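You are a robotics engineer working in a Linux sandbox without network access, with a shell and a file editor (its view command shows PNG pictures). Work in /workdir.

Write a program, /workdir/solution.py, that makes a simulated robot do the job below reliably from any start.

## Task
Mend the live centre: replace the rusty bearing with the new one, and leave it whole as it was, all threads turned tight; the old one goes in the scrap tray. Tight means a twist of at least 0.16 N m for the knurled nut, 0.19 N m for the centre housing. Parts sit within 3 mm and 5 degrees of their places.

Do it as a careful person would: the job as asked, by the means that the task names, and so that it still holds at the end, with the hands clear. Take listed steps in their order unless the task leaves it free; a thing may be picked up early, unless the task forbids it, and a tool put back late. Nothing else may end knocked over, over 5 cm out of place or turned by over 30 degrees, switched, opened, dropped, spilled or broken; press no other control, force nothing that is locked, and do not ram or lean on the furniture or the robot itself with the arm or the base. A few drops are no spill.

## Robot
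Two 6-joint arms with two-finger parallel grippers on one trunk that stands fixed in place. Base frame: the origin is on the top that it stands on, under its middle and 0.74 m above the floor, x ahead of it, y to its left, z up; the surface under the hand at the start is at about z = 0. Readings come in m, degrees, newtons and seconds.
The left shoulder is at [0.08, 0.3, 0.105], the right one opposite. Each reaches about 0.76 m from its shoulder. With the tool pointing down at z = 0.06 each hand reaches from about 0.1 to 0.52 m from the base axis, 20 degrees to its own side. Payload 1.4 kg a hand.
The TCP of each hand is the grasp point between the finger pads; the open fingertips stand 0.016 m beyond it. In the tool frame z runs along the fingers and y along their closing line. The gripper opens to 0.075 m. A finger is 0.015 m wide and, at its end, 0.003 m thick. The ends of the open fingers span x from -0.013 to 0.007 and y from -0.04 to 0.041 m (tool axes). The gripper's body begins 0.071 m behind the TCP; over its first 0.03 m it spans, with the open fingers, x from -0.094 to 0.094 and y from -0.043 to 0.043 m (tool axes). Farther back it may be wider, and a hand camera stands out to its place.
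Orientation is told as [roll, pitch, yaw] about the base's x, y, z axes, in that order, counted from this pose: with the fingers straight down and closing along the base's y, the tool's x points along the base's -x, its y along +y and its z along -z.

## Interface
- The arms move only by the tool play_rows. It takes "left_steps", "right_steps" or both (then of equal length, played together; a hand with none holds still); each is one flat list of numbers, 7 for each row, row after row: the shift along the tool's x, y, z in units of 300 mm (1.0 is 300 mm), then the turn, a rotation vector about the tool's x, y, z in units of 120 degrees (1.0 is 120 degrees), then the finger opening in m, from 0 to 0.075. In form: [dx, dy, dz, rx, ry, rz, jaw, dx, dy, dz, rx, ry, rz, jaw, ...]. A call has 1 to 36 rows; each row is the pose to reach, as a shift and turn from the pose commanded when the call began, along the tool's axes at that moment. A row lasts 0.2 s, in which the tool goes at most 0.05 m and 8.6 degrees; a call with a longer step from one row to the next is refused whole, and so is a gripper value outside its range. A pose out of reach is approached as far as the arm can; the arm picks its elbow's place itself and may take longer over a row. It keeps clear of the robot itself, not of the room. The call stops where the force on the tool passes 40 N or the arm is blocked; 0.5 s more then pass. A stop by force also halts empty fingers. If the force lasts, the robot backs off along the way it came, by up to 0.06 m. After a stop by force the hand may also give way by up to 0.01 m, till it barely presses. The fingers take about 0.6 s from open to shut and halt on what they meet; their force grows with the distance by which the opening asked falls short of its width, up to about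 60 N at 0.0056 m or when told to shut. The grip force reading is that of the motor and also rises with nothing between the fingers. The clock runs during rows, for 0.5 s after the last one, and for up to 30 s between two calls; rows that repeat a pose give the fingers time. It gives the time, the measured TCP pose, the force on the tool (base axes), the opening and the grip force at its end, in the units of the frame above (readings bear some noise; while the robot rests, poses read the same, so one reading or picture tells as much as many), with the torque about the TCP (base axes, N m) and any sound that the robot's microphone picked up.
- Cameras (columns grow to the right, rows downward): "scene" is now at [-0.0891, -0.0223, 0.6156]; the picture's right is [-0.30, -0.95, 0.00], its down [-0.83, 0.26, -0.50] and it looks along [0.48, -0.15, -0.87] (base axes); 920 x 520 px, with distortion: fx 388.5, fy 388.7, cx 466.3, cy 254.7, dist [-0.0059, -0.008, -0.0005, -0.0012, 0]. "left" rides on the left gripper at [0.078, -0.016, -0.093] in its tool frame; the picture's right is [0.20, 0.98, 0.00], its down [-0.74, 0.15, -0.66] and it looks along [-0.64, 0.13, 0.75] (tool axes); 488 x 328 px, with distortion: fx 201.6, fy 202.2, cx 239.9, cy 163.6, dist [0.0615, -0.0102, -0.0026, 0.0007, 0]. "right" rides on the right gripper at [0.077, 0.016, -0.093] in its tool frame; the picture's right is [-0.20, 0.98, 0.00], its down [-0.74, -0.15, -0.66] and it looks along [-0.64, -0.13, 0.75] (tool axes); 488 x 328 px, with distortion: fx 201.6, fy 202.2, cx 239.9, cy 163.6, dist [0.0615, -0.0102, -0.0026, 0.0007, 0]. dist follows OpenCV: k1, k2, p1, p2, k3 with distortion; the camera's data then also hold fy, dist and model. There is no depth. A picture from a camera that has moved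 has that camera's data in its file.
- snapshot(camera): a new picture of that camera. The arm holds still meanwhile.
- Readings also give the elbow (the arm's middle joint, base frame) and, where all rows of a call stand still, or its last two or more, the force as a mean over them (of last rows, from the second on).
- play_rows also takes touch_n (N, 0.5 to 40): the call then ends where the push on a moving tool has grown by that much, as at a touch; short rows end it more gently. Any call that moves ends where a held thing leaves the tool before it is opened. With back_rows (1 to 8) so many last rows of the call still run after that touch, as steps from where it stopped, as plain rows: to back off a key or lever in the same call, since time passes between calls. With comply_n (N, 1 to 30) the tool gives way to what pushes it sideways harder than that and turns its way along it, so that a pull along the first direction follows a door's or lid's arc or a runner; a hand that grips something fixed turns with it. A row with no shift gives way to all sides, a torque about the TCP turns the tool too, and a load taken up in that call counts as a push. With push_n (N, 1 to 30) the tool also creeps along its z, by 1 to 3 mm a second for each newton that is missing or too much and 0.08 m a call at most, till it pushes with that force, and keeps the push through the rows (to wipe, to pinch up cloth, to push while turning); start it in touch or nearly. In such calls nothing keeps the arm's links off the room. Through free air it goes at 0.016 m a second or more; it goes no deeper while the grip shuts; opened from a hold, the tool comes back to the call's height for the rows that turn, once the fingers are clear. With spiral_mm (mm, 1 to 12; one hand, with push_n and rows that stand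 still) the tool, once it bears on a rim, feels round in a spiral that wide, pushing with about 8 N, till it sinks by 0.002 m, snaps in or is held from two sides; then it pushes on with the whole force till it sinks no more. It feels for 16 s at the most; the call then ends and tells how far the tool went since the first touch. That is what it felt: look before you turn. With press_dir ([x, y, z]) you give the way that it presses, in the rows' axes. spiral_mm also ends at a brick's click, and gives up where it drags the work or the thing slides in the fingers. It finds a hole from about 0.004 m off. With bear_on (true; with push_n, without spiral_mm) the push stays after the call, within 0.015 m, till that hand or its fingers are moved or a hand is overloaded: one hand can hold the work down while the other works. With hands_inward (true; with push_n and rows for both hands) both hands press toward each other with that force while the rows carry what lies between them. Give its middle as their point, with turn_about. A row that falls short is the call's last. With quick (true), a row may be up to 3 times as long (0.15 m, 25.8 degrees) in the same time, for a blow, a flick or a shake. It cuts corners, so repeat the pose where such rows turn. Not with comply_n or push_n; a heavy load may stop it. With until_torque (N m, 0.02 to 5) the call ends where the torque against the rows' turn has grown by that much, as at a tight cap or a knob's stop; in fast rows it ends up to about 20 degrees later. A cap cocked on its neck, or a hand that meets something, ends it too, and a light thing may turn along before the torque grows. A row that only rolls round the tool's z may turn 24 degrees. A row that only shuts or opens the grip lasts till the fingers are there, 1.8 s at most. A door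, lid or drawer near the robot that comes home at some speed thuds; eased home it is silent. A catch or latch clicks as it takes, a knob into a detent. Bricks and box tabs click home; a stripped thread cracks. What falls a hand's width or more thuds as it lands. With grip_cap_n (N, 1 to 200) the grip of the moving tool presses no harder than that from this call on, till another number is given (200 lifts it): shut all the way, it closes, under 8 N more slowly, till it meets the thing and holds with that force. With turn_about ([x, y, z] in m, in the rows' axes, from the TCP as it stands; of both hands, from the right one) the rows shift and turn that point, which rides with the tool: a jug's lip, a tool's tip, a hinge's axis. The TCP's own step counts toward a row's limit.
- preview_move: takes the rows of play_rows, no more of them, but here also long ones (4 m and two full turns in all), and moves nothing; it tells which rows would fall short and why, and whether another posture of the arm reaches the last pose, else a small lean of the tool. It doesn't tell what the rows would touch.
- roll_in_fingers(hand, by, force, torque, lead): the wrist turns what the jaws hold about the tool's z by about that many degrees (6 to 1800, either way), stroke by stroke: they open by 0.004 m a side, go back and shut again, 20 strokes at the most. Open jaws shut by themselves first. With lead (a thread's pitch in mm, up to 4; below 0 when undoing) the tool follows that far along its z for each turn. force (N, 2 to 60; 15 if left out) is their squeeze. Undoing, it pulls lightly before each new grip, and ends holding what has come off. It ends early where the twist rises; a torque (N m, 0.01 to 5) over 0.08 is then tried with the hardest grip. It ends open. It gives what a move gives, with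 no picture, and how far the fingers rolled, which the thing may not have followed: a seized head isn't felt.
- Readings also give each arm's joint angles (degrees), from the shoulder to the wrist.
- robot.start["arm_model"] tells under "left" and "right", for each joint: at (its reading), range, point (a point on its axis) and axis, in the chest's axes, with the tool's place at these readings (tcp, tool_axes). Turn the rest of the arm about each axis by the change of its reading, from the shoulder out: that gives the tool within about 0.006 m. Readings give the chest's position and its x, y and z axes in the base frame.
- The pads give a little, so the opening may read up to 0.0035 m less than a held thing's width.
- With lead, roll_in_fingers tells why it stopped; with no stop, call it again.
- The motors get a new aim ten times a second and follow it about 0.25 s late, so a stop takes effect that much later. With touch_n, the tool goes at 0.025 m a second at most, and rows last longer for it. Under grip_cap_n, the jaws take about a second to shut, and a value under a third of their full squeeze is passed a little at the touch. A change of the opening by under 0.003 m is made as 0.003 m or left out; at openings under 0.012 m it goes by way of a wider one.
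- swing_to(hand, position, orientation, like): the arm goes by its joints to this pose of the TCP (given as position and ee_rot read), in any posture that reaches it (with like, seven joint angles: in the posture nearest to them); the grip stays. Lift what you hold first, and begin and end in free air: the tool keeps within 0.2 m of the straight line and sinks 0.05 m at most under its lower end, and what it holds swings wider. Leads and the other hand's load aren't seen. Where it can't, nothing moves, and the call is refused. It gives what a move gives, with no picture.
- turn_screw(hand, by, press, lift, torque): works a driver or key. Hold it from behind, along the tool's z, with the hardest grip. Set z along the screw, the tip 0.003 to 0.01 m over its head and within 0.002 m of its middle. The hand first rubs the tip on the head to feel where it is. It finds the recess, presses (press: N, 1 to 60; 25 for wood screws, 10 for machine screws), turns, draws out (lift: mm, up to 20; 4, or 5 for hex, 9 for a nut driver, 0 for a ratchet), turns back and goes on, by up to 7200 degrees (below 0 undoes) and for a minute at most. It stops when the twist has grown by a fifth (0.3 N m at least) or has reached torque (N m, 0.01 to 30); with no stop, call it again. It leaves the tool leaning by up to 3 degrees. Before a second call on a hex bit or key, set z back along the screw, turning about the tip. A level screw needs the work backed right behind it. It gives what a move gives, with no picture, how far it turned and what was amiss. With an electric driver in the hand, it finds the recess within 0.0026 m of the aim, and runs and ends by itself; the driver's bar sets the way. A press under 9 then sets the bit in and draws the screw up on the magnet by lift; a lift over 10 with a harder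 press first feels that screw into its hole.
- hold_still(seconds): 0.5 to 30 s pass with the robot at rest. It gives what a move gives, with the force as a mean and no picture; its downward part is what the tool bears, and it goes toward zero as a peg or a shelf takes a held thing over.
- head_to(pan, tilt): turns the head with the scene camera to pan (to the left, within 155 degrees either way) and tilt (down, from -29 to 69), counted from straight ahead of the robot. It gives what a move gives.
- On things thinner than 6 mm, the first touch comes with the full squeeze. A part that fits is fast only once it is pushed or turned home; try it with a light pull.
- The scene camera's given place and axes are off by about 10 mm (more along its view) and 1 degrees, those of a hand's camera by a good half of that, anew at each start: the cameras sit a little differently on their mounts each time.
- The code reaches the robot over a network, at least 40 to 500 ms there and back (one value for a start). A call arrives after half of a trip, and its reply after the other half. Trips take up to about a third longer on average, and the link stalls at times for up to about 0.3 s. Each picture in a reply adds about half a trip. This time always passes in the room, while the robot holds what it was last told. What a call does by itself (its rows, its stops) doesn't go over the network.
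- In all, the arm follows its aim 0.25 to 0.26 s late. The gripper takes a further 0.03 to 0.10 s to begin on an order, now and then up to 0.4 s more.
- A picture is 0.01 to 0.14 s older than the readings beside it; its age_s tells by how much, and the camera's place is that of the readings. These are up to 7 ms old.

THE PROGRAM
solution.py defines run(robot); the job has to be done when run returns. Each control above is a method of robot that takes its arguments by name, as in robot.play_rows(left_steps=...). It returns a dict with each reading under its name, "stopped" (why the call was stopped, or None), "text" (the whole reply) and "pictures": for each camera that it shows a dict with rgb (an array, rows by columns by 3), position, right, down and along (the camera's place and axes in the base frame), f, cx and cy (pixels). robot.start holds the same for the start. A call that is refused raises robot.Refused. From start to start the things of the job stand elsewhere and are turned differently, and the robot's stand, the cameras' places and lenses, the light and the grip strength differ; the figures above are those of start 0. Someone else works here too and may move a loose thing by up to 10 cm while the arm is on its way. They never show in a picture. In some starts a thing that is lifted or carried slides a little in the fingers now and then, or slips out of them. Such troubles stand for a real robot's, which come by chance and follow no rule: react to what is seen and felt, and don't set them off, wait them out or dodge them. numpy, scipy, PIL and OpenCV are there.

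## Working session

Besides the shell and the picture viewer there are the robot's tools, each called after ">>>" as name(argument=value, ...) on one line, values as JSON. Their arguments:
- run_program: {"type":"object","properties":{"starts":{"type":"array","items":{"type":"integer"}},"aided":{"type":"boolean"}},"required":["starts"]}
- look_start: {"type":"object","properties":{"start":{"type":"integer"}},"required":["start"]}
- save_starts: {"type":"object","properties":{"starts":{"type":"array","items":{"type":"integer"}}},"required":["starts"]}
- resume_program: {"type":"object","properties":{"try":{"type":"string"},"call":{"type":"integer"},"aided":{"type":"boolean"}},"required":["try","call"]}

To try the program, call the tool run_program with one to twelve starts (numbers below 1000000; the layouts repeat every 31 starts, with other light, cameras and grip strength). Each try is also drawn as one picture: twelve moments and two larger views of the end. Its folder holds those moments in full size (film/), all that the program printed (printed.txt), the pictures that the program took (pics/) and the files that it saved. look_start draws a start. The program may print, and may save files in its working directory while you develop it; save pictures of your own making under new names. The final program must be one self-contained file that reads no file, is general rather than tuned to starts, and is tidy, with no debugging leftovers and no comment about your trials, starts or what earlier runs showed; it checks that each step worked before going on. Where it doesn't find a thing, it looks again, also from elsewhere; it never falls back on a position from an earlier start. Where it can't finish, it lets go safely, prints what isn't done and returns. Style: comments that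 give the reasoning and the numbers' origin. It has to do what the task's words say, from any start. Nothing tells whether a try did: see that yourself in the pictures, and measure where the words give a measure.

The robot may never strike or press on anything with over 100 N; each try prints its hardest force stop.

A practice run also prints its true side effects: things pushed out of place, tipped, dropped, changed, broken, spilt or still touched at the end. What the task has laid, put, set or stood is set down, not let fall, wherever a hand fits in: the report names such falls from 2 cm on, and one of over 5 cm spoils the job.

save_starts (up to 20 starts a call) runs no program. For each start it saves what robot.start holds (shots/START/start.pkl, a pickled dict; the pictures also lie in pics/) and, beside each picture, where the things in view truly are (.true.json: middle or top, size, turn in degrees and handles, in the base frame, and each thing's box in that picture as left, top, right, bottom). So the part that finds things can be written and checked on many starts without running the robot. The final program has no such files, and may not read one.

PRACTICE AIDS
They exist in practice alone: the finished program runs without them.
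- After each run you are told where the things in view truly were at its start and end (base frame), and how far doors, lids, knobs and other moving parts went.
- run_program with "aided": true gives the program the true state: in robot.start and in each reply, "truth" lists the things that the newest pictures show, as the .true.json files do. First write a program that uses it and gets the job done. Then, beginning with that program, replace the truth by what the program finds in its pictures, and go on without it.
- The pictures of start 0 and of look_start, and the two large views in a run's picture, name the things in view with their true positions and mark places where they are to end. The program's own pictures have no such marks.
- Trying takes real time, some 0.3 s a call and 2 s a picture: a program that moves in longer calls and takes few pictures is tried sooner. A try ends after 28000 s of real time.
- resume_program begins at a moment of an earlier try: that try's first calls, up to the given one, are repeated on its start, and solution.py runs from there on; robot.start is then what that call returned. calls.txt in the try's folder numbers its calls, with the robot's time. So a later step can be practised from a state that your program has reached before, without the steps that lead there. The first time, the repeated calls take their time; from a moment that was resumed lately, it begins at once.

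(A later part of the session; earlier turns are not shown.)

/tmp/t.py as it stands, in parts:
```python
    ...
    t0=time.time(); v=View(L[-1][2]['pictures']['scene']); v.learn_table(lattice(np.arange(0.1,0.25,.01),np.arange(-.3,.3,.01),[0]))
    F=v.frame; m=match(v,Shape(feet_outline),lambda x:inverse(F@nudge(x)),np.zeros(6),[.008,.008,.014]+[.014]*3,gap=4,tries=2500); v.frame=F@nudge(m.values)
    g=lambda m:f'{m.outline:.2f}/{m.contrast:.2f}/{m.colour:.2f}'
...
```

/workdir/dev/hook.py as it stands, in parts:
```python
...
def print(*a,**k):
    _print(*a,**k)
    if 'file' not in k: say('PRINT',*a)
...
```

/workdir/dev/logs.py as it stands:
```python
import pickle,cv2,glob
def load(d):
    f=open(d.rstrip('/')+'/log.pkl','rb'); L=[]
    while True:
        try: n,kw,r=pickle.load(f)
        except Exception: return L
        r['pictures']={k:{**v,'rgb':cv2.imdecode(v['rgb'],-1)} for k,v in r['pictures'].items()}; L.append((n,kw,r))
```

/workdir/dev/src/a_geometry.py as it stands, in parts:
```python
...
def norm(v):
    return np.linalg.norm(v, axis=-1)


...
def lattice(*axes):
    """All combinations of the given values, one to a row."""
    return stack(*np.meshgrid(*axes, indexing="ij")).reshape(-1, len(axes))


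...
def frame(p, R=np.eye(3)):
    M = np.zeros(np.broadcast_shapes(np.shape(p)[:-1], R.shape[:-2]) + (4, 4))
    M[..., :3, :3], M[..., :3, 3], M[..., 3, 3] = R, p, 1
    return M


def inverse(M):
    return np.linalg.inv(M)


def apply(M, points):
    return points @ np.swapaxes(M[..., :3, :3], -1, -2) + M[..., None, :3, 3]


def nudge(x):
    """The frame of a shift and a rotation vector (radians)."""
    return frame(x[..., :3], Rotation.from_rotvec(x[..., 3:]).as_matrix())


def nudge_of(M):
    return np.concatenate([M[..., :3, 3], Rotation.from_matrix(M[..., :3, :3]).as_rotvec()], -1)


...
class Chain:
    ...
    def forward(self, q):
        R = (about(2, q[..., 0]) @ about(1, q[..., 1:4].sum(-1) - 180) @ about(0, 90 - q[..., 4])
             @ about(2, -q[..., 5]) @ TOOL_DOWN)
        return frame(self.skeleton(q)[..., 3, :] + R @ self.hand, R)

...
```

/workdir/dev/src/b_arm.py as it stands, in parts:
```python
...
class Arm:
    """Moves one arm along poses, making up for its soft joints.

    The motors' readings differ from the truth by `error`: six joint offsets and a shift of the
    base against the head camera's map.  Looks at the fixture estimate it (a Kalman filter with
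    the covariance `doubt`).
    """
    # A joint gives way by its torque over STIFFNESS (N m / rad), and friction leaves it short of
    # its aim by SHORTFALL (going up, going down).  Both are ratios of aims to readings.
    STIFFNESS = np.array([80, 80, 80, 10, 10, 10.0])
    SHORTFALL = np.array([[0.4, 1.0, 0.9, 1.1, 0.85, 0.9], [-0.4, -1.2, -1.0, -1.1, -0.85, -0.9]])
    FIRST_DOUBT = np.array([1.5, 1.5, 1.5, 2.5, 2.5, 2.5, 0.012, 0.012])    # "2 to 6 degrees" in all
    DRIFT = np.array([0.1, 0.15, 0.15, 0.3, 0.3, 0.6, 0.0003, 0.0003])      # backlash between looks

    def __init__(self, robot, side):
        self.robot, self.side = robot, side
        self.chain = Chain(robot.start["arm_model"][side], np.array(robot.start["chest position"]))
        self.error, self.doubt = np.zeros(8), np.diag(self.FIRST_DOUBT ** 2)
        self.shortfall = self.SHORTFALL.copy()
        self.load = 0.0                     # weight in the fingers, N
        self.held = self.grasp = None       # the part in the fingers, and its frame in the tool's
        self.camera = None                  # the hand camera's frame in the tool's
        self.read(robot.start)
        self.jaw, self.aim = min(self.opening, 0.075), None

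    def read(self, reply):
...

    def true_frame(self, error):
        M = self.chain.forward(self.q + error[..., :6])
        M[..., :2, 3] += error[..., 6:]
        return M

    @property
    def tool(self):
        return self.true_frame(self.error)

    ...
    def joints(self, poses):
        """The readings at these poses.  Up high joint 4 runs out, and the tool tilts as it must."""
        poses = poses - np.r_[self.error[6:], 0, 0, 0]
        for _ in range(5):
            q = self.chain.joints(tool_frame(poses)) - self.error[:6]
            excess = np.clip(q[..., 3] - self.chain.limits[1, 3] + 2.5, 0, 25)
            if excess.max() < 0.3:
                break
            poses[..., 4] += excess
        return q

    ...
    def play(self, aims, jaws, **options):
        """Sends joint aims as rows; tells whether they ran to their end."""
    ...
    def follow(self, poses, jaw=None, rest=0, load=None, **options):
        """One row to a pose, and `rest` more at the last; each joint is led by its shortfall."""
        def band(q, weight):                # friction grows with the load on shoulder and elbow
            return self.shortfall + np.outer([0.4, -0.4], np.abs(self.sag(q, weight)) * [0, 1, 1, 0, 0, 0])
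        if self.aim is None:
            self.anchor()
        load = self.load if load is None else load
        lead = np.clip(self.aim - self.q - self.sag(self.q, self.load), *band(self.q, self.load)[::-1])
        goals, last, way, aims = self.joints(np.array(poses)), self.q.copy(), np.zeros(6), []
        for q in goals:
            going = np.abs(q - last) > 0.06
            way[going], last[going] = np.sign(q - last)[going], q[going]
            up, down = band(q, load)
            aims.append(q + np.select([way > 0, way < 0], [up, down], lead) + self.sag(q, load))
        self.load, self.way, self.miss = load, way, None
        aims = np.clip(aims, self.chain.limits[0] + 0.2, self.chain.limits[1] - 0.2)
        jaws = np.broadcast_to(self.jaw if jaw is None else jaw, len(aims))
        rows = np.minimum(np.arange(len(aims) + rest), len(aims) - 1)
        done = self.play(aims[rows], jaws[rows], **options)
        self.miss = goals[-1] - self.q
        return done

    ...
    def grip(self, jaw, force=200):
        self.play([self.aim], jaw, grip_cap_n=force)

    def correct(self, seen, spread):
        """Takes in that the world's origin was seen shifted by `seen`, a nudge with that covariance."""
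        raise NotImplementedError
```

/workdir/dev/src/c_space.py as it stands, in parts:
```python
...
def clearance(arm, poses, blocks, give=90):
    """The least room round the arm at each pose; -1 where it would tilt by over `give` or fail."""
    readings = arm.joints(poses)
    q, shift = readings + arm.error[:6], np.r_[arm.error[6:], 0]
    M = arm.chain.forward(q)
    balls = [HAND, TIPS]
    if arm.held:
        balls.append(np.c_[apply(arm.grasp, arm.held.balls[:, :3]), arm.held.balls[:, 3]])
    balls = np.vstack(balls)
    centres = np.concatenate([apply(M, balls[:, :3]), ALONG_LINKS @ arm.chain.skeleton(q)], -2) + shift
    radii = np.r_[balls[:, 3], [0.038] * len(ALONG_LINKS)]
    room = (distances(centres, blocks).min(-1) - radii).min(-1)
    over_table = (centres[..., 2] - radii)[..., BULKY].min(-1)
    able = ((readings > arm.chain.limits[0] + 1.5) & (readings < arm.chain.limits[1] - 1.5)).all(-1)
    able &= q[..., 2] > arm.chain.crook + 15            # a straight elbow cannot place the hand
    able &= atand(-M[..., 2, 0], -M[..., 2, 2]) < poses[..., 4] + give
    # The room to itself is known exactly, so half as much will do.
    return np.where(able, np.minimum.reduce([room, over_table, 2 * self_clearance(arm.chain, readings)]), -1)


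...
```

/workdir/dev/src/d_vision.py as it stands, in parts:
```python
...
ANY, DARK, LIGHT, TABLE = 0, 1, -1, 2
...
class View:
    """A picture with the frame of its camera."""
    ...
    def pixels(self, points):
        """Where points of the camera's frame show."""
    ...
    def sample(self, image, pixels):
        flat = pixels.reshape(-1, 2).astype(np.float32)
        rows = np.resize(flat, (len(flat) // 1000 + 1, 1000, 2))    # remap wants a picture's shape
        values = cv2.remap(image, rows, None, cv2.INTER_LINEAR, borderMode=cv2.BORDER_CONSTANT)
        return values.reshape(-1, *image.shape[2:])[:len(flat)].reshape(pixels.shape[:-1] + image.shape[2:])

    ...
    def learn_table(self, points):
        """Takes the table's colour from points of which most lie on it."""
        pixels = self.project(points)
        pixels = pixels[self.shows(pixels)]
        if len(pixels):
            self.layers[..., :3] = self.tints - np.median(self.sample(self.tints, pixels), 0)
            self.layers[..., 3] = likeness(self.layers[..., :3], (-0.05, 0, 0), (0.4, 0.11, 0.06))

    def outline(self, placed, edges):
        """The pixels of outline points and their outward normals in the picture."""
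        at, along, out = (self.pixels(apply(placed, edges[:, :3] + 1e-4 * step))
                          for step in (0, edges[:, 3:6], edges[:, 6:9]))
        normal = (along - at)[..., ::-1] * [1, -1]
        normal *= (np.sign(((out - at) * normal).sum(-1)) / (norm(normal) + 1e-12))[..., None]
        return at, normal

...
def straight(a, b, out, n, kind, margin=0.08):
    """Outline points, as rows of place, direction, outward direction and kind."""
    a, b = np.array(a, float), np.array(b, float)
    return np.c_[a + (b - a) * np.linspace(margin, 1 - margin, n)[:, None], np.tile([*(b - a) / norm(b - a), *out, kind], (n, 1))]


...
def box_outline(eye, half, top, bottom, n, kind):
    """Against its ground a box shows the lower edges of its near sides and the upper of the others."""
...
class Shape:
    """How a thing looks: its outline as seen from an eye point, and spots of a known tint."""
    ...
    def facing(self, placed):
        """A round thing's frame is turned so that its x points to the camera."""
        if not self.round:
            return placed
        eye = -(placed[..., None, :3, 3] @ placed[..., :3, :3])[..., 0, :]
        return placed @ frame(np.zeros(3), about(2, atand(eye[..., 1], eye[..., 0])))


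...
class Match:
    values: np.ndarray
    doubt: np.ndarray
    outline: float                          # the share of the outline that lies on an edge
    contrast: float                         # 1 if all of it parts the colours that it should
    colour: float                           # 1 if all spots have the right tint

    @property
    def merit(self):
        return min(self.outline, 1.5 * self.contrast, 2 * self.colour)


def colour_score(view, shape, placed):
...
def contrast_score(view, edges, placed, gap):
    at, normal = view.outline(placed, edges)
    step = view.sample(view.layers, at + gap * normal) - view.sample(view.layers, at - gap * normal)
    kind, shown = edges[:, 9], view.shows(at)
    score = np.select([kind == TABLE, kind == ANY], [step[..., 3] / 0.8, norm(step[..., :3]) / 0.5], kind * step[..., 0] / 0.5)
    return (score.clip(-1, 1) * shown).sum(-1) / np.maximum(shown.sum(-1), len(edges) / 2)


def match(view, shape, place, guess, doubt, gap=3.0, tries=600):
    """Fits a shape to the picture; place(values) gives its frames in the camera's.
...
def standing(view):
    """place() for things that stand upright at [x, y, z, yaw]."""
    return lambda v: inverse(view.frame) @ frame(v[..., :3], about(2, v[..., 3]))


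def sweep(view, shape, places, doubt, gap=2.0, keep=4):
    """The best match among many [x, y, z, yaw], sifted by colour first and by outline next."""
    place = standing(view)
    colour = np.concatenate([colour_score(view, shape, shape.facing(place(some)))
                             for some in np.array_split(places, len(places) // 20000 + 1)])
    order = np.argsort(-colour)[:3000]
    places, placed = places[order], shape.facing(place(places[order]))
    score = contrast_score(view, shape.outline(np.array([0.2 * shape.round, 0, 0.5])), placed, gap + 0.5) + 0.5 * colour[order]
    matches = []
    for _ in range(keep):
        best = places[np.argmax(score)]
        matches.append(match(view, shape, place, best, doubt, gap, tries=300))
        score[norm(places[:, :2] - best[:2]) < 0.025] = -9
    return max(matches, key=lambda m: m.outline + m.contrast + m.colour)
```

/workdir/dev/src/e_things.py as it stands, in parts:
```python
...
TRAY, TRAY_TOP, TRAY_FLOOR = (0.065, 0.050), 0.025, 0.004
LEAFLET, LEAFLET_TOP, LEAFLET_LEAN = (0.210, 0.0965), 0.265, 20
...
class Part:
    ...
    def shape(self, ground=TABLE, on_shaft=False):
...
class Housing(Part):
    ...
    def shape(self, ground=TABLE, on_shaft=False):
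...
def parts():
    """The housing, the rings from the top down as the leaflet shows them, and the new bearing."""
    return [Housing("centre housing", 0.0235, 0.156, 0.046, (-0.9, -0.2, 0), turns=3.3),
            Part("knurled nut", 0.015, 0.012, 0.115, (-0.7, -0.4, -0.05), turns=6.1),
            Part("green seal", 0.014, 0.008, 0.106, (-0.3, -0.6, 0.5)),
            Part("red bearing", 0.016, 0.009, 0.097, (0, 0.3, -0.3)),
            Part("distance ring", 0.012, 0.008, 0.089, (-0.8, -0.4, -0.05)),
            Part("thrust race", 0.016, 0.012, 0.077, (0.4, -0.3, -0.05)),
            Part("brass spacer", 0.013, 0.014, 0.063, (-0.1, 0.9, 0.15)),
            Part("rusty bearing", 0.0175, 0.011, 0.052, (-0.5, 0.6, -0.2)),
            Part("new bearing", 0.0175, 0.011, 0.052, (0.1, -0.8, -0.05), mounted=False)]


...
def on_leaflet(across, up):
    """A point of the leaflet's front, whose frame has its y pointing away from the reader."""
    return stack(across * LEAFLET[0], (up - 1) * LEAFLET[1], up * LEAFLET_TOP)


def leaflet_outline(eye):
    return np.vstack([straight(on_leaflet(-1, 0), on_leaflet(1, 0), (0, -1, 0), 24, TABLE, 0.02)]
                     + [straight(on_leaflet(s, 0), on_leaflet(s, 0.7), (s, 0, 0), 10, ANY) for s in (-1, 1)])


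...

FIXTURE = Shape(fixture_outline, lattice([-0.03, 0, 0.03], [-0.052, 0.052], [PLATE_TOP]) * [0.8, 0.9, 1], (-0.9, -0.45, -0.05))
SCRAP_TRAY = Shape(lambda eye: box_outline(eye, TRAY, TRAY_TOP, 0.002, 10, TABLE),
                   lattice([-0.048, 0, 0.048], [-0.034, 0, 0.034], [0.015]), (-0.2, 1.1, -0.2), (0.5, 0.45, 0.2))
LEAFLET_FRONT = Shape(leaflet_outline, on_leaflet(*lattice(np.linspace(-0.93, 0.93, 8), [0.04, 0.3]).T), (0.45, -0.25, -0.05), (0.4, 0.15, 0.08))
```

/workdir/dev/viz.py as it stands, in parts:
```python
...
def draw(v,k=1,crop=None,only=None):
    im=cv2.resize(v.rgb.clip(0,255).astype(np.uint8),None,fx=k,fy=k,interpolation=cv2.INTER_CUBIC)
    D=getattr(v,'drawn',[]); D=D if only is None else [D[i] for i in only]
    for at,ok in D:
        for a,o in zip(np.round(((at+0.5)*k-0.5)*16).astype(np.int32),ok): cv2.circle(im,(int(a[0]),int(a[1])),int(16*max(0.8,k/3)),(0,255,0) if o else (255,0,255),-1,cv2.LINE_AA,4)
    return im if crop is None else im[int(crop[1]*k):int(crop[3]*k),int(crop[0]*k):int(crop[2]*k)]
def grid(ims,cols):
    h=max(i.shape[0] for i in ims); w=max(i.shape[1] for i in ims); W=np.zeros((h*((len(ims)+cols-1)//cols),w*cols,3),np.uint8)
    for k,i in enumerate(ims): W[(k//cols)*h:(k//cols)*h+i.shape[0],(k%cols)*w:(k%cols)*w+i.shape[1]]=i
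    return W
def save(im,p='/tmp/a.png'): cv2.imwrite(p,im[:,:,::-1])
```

View /tmp/a.png

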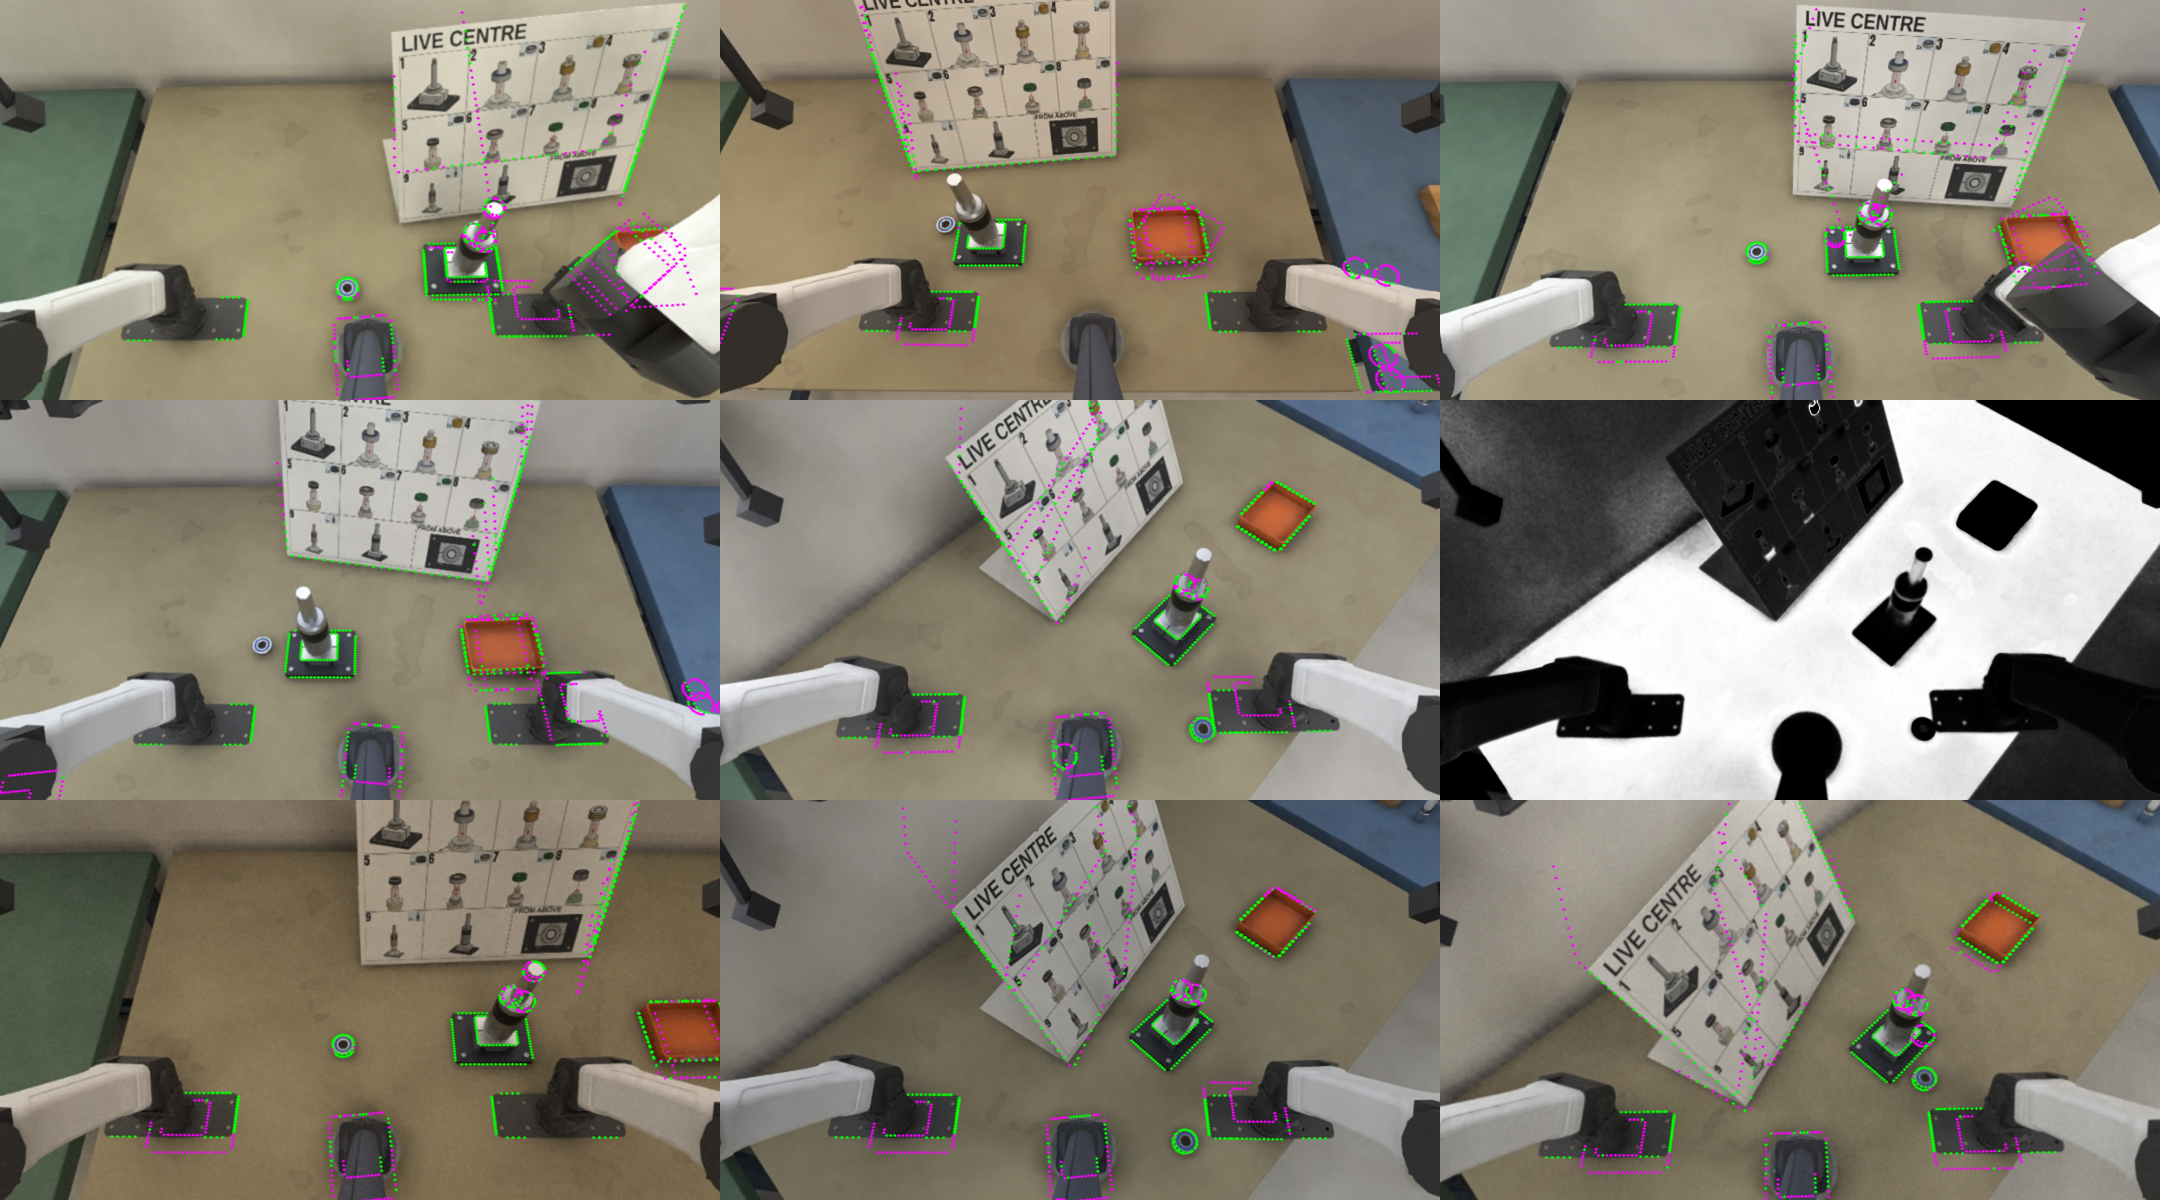

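```bash
cd /workdir/dev/src
python3 - <<'E'
s=open('d_vision.py').read()
i=s.index('def sweep')
s=s[:i]+'''def sweep(view, shape, places, doubt, gap=2.0, keep=3):
    """The best match among many [x, y, z, yaw]; they are sifted by colour, then by outline."""
    place, edges = standing(view), shape.outline(np.array([0.2 * shape.round, 0, 0.5]))
    ground = edges[edges[:, 9] == TABLE][::3]
    ground = ground[:, :3] + (0.006 + 1.5 * doubt[0]) * ground[:, 6:9]

    def sift(some):
        placed = shape.facing(place(some))
        around = view.sample(view.layers[..., 3], view.pixels(apply(placed, ground))).mean(-1) if len(ground) else 1
        return colour_score(view, shape, placed) * around

    colour = np.concatenate([sift(some) for some in np.array_split(places, len(places) // 20000 + 1)])
    order = np.argsort(-colour)[:2000]
    places = places[order]
    score = contrast_score(view, edges, shape.facing(place(places)), gap + 0.5) + colour[order]
    matches = []
    for _ in range(keep):
        best = places[np.argmax(score)]
        matches.append(match(view, shape, place, best, doubt, gap, tries=300))
        score[norm(places[:, :2] - best[:2]) < 0.02] = -9
    return max(matches, key=lambda m: m.outline + m.contrast + 2 * m.colour)
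'''
open('d_vision.py','w').write(s)
s=open('e_things.py').read()
s=s.replace("TRAY_TOP, 0.002, 10, TABLE","TRAY_TOP, 0.008, 10, TABLE").replace("(-0.2, 1.1, -0.2), (0.5, 0.45, 0.2)","(-0.3, 0.85, -0.15), (0.5, 0.35, 0.15)").replace("(0.45, -0.25, -0.05), (0.4, 0.15, 0.08)","(0.35, -0.2, -0.05), (0.35, 0.13, 0.08)").replace("(-0.9, -0.45, -0.05))","(-0.7, -0.37, -0.08))").replace("(0.1, -0.8, -0.05), mounted","(0, -0.75, -0.11), mounted")
open('e_things.py','w').write(s)
# drop the base shift
s=open('b_arm.py').read()
s=s.replace('''    The motors' readings differ from the truth by `error`: six joint offsets and a shift of the
    base against the head camera's map.  Looks at the fixture estimate it (a Kalman filter with
    the covariance `doubt`).''','''    The joints truly stand `error` off their readings.  Each look at the fixture improves that
    estimate, as in a Kalman filter with the covariance `doubt`.''')
s=s.replace("np.array([1.5, 1.5, 1.5, 2.5, 2.5, 2.5, 0.012, 0.012])    #","np.array([1.5, 1.5, 1.5, 2.5, 2.5, 2.5])      #").replace("np.array([0.1, 0.15, 0.15, 0.3, 0.3, 0.6, 0.0003, 0.0003])      #","np.array([0.15, 0.2, 0.2, 0.35, 0.35, 0.6])        #").replace("np.zeros(8)","np.zeros(6)")
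s=s.replace('''    def true_frame(self, error):
        M = self.chain.forward(self.q + error[..., :6])
        M[..., :2, 3] += error[..., 6:]
        return M

''','').replace("return self.true_frame(self.error)","return self.chain.forward(self.q + self.error)").replace('''    @property
    def base(self):
        return self.chain.base[:2] + self.error[6:]

''','').replace("        self.error, self.doubt =","        self.base = self.chain.base[:2]\n        self.error, self.doubt =").replace("poses = poses - np.r_[self.error[6:], 0, 0, 0]","poses = poses.copy()").replace("self.error[:6]","self.error")
s=s[:s.index("\n    def correct")]
s=s.replace('''        jaws = np.broadcast_to(self.jaw if jaw is None else jaw, len(aims))
        rows = np.minimum(np.arange(len(aims) + rest), len(aims) - 1)
        done = self.play(aims[rows], jaws[rows], **options)
''','''        # The fingers move in rows of their own, which last until they are there.
        rows = [(self.aim, self.jaw)]
        for aim, opening in zip(aims, np.broadcast_to(self.jaw if jaw is None else jaw, len(aims))):
            rows += [(rows[-1][0], opening)] * (abs(opening - rows[-1][1]) > 1e-4) + [(aim, opening)]
        done = self.play(*map(np.array, zip(*rows[1:], *rows[-1:] * rest)), **options)
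''').replace("(abs(opening - rows[-1][1]) > 1e-4)","int(abs(opening - rows[-1][1]) > 1e-4)")
s=s.replace("self.play([self.aim], jaw, grip_cap_n=force)","self.play(self.aim[None], jaw, grip_cap_n=force)")
open('b_arm.py','w').write(s)
s=open('c_space.py').read()
s=s.replace("    q, shift = readings + arm.error[:6], np.r_[arm.error[6:], 0]\n","    q = readings + arm.error\n").replace(", -2) + shift",", -2)")
open('c_space.py','w').write(s)
E
cd /workdir; python3 /tmp/t.py
```

```text
0 0.95/0.94/1.00 | 1.00/0.92/0.94 [0. 0.] -89.8 [-0.67 -0.36 -0.09] | 0.23/0.16/0.17 [-14.  18.] -89.0 [ 0.5  -0.27 -0.07] | 1.00/0.76/0.66 [ 172. -251.] 52.3 [ 0.1  -0.1  -0.04] | 0.81/0.98/0.94 [0. 0.] -71.0 [-0.   -0.66 -0.12] 0.2 1.4
1 0.98/0.99/1.00 | 0.99/0.98/0.88 [1. 0.] 89.9 [-0.45 -0.38 -0.08] | 0.68/0.68/0.84 [-2.  0.] 0.8 [-0.26  0.65 -0.16] | 0.77/0.83/0.84 [5. 2.] -0.6 [ 0.35 -0.21 -0.05] | 0.86/0.89/0.88 [1. 0.] 68.0 [ 0.18 -0.65 -0.11] 0.1 1.2
2 1.00/1.00/1.00 | 1.00/0.96/0.96 [0. 0.] -89.9 [-0.55 -0.36 -0.09] | 0.68/0.44/0.63 [-0.  4.] -0.6 [-0.37  0.73 -0.15] | 0.68/0.57/0.82 [ 162. -258.] 62.4 [ 0.18 -0.17 -0.05] | 0.92/0.99/0.94 [-0. -0.] -82.0 [ 0.01 -0.63 -0.1 ] 0.1 1.2
3 1.00/1.00/1.00 | 1.00/0.95/0.96 [1. 0.] 89.8 [-0.56 -0.38 -0.08] | 0.60/0.60/0.86 [5. 1.] -1.3 [-0.35  0.7  -0.16] | 0.70/0.80/0.81 [6. 0.] -0.3 [ 0.3  -0.19 -0.05] | 0.89/0.98/0.82 [ 0. -0.] -61.0 [ 0.11 -0.59 -0.11] 0.1 1.2
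4 1.00/0.85/1.00 | 1.00/0.97/0.79 [1. 1.] 89.9 [-0.81 -0.36 -0.08] | 0.85/0.59/0.95 [-4.  4.] -0.1 [-0.27  0.82 -0.14] | 0.74/0.58/0.80 [-2.  4.] 0.4 [ 0.3  -0.19 -0.05] | 0.92/0.88/0.88 [1. 1.] 73.0 [-0.14 -0.85 -0.11] 0.1 1.2
5 1.00/1.00/1.00 | 1.00/0.90/0.90 [ 1. -0.] -89.9 [-0.68 -0.37 -0.1 ] | 0.57/0.43/0.90 [3. 3.] 3.0 [-0.45  0.84 -0.14] | 0.86/0.59/0.90 [ 185. -242.] 61.0 [ 0.22 -0.18 -0.06] | 0.89/0.98/0.95 [ 1. -0.] -51.0 [ 0.03 -0.67 -0.12] 0.1 1.3
6 1.00/0.93/1.00 | 1.00/0.98/0.82 [0. 0.] 89.9 [-0.73 -0.36 -0.08] | 0.95/0.68/0.95 [-6.  5.] 0.0 [-0.3   0.82 -0.14] | 0.70/0.58/0.80 [1. 2.] 0.2 [ 0.29 -0.19 -0.05] | 0.94/1.00/0.87 [0. 0.] 3.0 [-0.14 -0.88 -0.11] 0.1 1.3
7 1.00/0.93/1.00 | 1.00/0.97/0.78 [1. 0.] 89.9 [-0.69 -0.35 -0.07] | 0.78/0.52/0.94 [-3.  3.] -0.3 [-0.22  0.84 -0.14] | 0.68/0.57/0.82 [0. 2.] 0.5 [ 0.31 -0.18 -0.04] | 0.86/0.91/0.95 [ 1. -0.] -69.0 [-0.1  -0.72 -0.12] 0.1 1.4
8 1.00/1.00/1.00 | 1.00/0.97/0.92 [ 1. -0.] 89.8 [-0.5  -0.38 -0.08] | 0.70/0.65/0.84 [-1.  1.] 0.9 [-0.39  0.69 -0.16] | 0.72/0.64/0.91 [ 83. 208.] -72.2 [ 0.31 -0.18 -0.04] | 0.94/0.93/0.99 [1. 0.] 67.0 [-0.01 -0.77 -0.11] 0.1 1.4
9 1.00/0.99/1.00 | 0.98/0.96/0.96 [0. 0.] -90.0 [-0.55 -0.37 -0.09] | 0.72/0.49/0.91 [6. 2.] -0.1 [-0.41  0.77 -0.15] | 0.62/0.55/0.90 [  90. -166.] 76.4 [ 0.29 -0.18 -0.04] | 0.94/1.00/0.82 [0. 0.] -16.0 [ 0.12 -0.58 -0.11] 0.1 1.2
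10 1.00/0.97/1.00 | 0.98/0.87/0.94 [0. 1.] 90.0 [-0.74 -0.35 -0.09] | 0.42/0.40/0.86 [ 4. -1.] -2.3 [-0.41  0.82 -0.15] | 0.66/0.57/0.72 [ 3. -1.] -0.2 [ 0.2  -0.19 -0.06] | 0.83/0.86/0.86 [1. 0.] -68.0 [ 0.06 -0.58 -0.12] 0.1 1.2
11 1.00/0.97/1.00 | 1.00/0.93/0.93 [ 1. -0.] -89.9 [-0.75 -0.37 -0.09] | 0.57/0.33/0.80 [2. 3.] 1.2 [-0.4   0.78 -0.15] | 0.70/0.51/0.92 [ 128. -216.] 67.3 [ 0.25 -0.18 -0.05] | 0.92/1.00/0.97 [0. 0.] -26.0 [-0.01 -0.69 -0.12] 0.1 1.3
```

```bash
cd /workdir; cat > /tmp/t2.py <<'E'
import sys,time; sys.path[:0]=['/workdir/dev','/workdir/dev/src']
from e_things import *
import logs,viz
ims=[]
for s in (1,3,4,5,8,9):
    L=logs.load(f'runs/017_start{s}'); T={}
    for n,kw,r in L:
        for t in r.get('truth') or []: T[t['name']]=t
    v=View(L[-1][2]['pictures']['scene']); v.learn_table(lattice(np.arange(0.1,0.25,.01),np.arange(-.3,.3,.01),[0]))
    F=v.frame; m=match(v,Shape(feet_outline),lambda x:inverse(F@nudge(x)),np.zeros(6),[.008,.008,.014]+[.014]*3,gap=4,tries=2500); v.frame=F@nudge(m.values)
    t=T['scrap tray']; pl=standing(v)(np.r_[t['centre'][:2],0,t['yaw']]); e=box_outline(inverse(pl)[:3,3],TRAY,.025,0,10,0); at,n=v.outline(pl,e); v.drawn=[(at,np.ones(len(at),bool))]
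    c=at.mean(0); ims.append(viz.draw(v,5,(c[0]-60,c[1]-45,c[0]+60,c[1]+45)))
viz.save(viz.grid(ims,3))
E
python3 /tmp/t2.py
```

```text
(no output)
```

View /tmp/a.png

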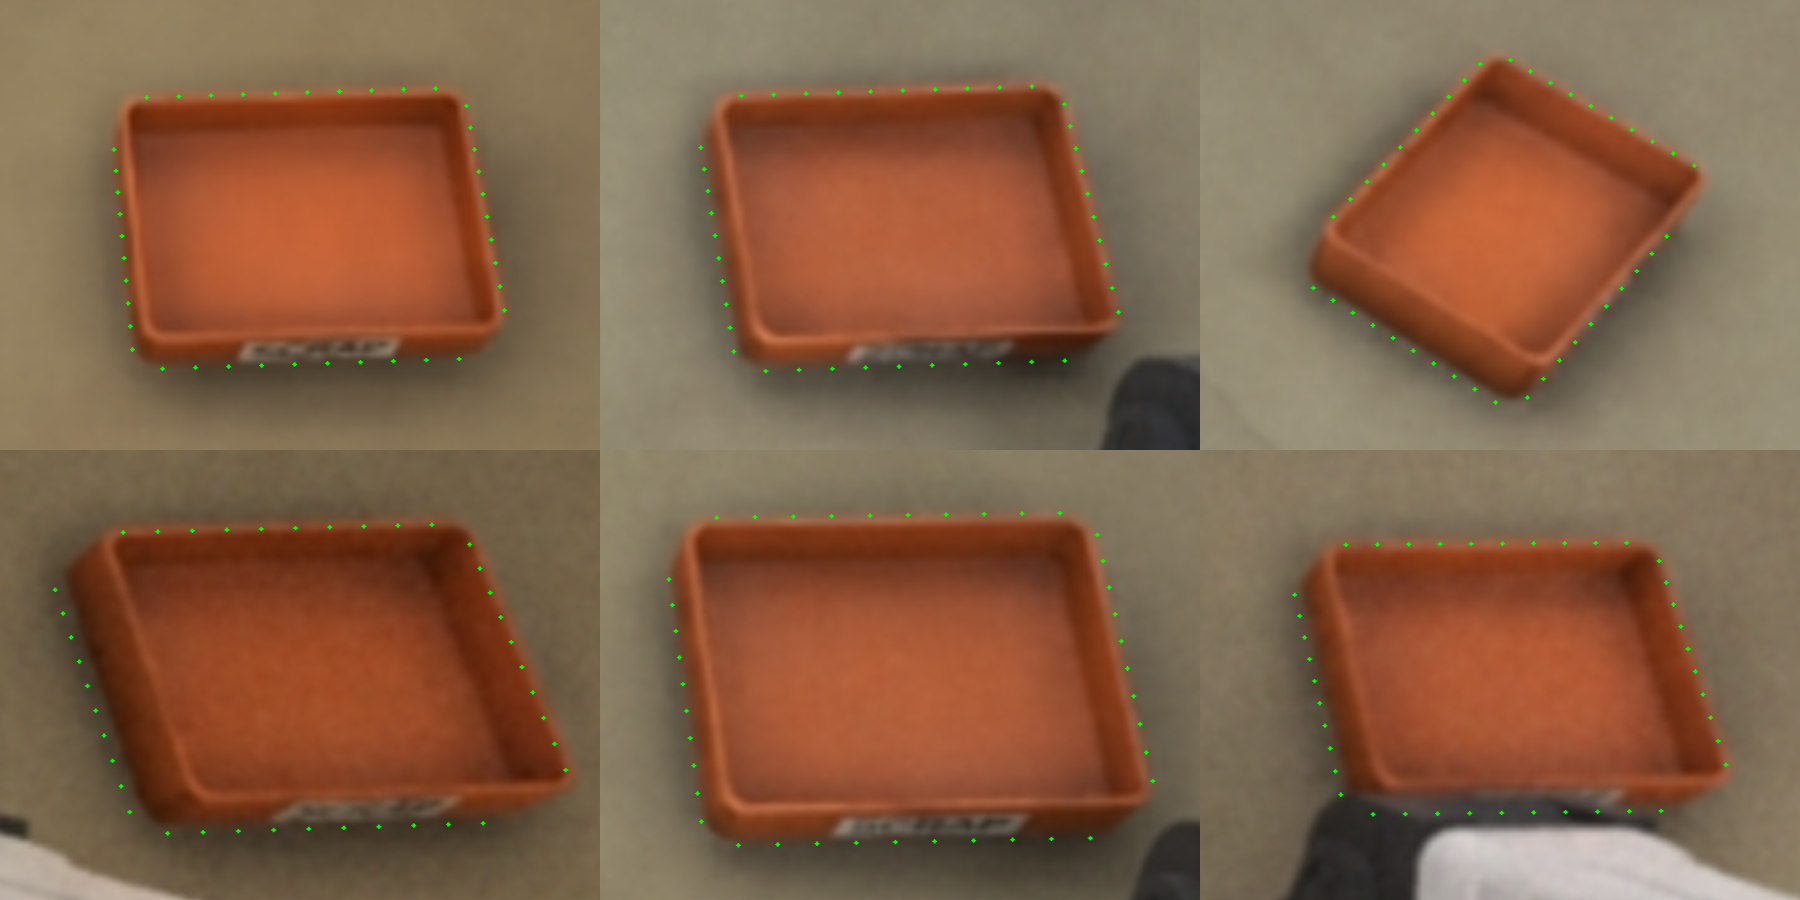

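```bash
cd /workdir/dev/src
python3 - <<'E'
s=open('d_vision.py').read()
s=s.replace("(-0.05, 0, 0), (0.4, 0.11, 0.06))","(-0.15, -0.01, 0), (0.55, 0.10, 0.055))")
open('d_vision.py','w').write(s)
s=open('e_things.py').read()
s=s.replace("box_outline(eye, TRAY, TRAY_TOP, 0.008, 10, TABLE)","box_outline(eye, np.subtract(TRAY, 0.0015), TRAY_TOP, 0.002, 10, TABLE)")
s=s.replace("""    return np.vstack([straight(on_leaflet(-1, 0), on_leaflet(1, 0), (0, -1, 0), 24, TABLE, 0.02)]
                     + [straight(on_leaflet(s, 0), on_leaflet(s, 0.7), (s, 0, 0), 10, ANY) for s in (-1, 1)])""","""    edges = [straight(on_leaflet(-1, 0), on_leaflet(1, 0), (0, -1, 0), 24, TABLE, 0.02)]
    for side in (-1, 1):                    # seen from beyond its end, a side stands before the back leaf
        kind = LIGHT if side * eye[0] > LEAFLET[0] else TABLE
        edges.append(straight(on_leaflet(side, 0), on_leaflet(side, 0.5), (side, 0, 0), 12, kind))
    return np.vstack(edges)""")
s=s.replace("[0.04, 0.3]).T)","[0.03, 0.3, 0.65]).T)")
open('e_things.py','w').write(s)
E
cd /workdir; python3 /tmp/t.py | cut -c1-20,72-200
```

```text
0 0.95/0.94/1.00 | 1.20/0.14/0.18 [-11.  15.] -80.5 [ 0.5  -0.28 -0.07] | 0.79/0.58/0.71 [4. 2.] -0.3 [ 0.19 -0.18 -0.05] | 0.81/1.00/0.94 [0. 0.] -7
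1 0.98/0.98/1.00 | 095/0.47/0.84 [-1.  1.] -0.2 [-0.24  0.65 -0.16] | 0.81/0.92/0.82 [5. 1.] -0.6 [ 0.32 -0.2  -0.05] | 0.86/0.91/0.88 [1. 0.] 68.0 [
2 1.00/0.99/1.00 | 1 0.60/0.48/0.65 [1. 2.] -0.3 [-0.38  0.73 -0.15] | 0.79/0.73/0.67 [ 3. -1.] -0.3 [ 0.18 -0.18 -0.05] | 0.92/1.00/0.94 [-0. -0.] -
3 1.00/0.99/1.00 | 165/0.58/0.86 [6. 0.] -0.7 [-0.34  0.7  -0.16] | 0.77/0.95/0.83 [ 6. -0.] -0.3 [ 0.29 -0.19 -0.05] | 0.89/1.00/0.82 [ 0. -0.] -61.
4 1.00/0.84/1.00 | 100/0.51/0.94 [-1. -1.] 0.2 [-0.32  0.81 -0.15] | 0.67/0.71/0.87 [-1.  4.] 0.4 [ 0.32 -0.19 -0.05] | 0.92/0.88/0.88 [1. 1.] 73.0 [
5 1.00/0.99/1.00 | 1 0.78/0.49/0.88 [ 4. -1.] 0.0 [-0.46  0.8  -0.14] | 0.81/0.83/0.72 [5. 2.] -0.2 [ 0.18 -0.19 -0.05] | 0.89/1.00/0.95 [ 1. -0.] -5
6 1.00/0.93/1.00 | 197/0.57/0.94 [-3.  1.] 0.2 [-0.3   0.86 -0.14] | 0.62/0.69/0.84 [-1.  3.] 0.2 [ 0.32 -0.19 -0.05] | 0.94/1.00/0.87 [0. 0.] 3.0 [-
7 1.00/0.91/1.00 | 193/0.51/0.93 [3. 2.] 0.5 [-0.26  0.83 -0.14] | 0.65/0.69/0.82 [-1.  3.] 0.5 [ 0.38 -0.18 -0.04] | 0.89/0.98/0.95 [ 1. -0.] -69.0 
8 1.00/0.99/1.00 | 11.00/0.41/0.84 [0. 1.] 0.1 [-0.37  0.68 -0.16] | 0.73/0.84/0.85 [3. 1.] 0.2 [ 0.29 -0.2  -0.05] | 0.94/0.93/0.99 [1. 0.] 67.0 [-0
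9 1.00/0.97/1.00 | 0.72/0.48/0.90 [ 4. -0.] -0.8 [-0.43  0.74 -0.15] | 0.71/0.88/0.81 [ 5. -0.] -0.3 [ 0.28 -0.19 -0.05] | 0.94/1.00/0.82 [0. 0.] -16
10 1.00/0.96/1.00 | .65/0.33/0.81 [ 3. -2.] 2.5 [-0.43  0.79 -0.15] | 0.71/0.80/0.71 [ 3. -0.] -0.2 [ 0.18 -0.19 -0.05] | 0.81/0.91/0.86 [1. 0.] -68.
11 1.00/0.98/1.00 | | 0.72/0.28/0.79 [2. 1.] -0.6 [-0.41  0.78 -0.15] | 0.75/0.81/0.76 [ 5. -1.] -0.1 [ 0.19 -0.17 -0.05] | 0.92/1.00/0.97 [0. 0.] -2
```

```bash
cd /workdir; cat runs/010_start2/pics/101_right.json; echo; cat > /tmp/t3.py <<'E'
import sys,time,pickle; sys.path[:0]=['/workdir/dev','/workdir/dev/src']
from e_things import *
np.set_printoptions(precision=3,suppress=True,linewidth=200)
class R: pass
rb=R(); rb.start=pickle.load(open('shots/2/start.pkl','rb')); a=Arm(rb,'right')
nom=inverse(a.tool)@View(rb.start['pictures']['right']).frame; print(nom, rb.start['pictures']['right']['position'],rb.start['pictures']['right']['right'])
L=pickle.load(open('runs/010_start2/log.pkl','rb'))['log']
for l in [l for l in L if l['tag']=='snap']:
    a.read(l['r']); v=View(l['pic']); d=nudge_of(inverse(a.tool)@v.frame@inverse(nom)); print(d[:3]*1000,np.degrees(d[3:]),l['pic']['age_s'])
E
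python3 /tmp/t3.py
```

```text
{"position": [0.1352, -0.1652, 0.2296], "right": [-0.6852, 0.7283, -0.012], "down": [0.5549, 0.5326, 0.639], "along": [0.4718, 0.4312, -0.7691], "f": 201.6, "cx": 239.9, "cy": 163.6, "fy": 202.2, "dist": [0.0615, -0.0102, -0.0026, 0.0007, 0], "model": "radial", "age_s": 0.133}
[[-0.203 -0.737 -0.644  0.077]
 [ 0.979 -0.154 -0.133  0.016]
 [-0.001 -0.658  0.753 -0.093]
 [ 0.     0.     0.     1.   ]] [ 0.161 -0.444  0.218] [0.226 0.974 0.005]
[ 0.399  0.124 -0.18 ] [ 0.067  0.062 -0.096] 0.116
[ 0.285 -0.189 -0.195] [ 0.07   0.053 -0.061] 0.13
[-0.63   0.019 -0.097] [ 0.021 -0.2   -0.085] 0.129
[ 0.341  0.22  -0.176] [0.07  0.045 0.008] 0.135
[ 0.4    0.188 -0.104] [ 0.037  0.071 -0.028] 0.133
[-0.011  0.087  0.159] [ 0.077  0.015 -0.056] 0.14
[ 0.319 -0.009 -0.076] [0.113 0.044 0.034] 0.141
[ 1.869  0.084 -0.877] [0.014 0.343 0.021] 0.119
[-0.074  0.033  0.039] [ 0.107  0.005 -0.068] 0.116
[-0.05  -0.026 -0.495] [0.038 0.158 0.015] 0.108
[ 2.137  0.018 -0.956] [0.061 0.417 0.058] 0.135
[-0.211  0.07   0.027] [ 0.031 -0.089  0.005] 0.133
[ 0.743 -0.118 -0.201] [ 0.085  0.211 -0.045] 0.125
[ 1.696  0.002 -0.933] [-0.026  0.371 -0.015] 0.13
[0.085 0.094 0.096] [ 0.064  0.006 -0.084] 0.127
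[ 0.867  0.126 -0.057] [ 0.08   0.109 -0.045] 0.126
[ 2.002  0.392 -0.496] [ 0.015  0.389 -0.111] 0.111
[-0.301 -0.132  0.029] [ 0.041 -0.06  -0.032] 0.118
[ 0.362  0.054 -0.011] [0.128 0.044 0.025] 0.109
[ 0.937  0.735 -1.228] [-0.017  0.151  0.048] 0.111
[-0.339  0.057  0.079] [ 0.069 -0.102  0.011] 0.109
[0.127 0.159 0.052] [ 0.043  0.049 -0.013] 0.125
[ 0.346  0.512 -0.135] [ 0.084  0.058 -0.013] 0.134
```

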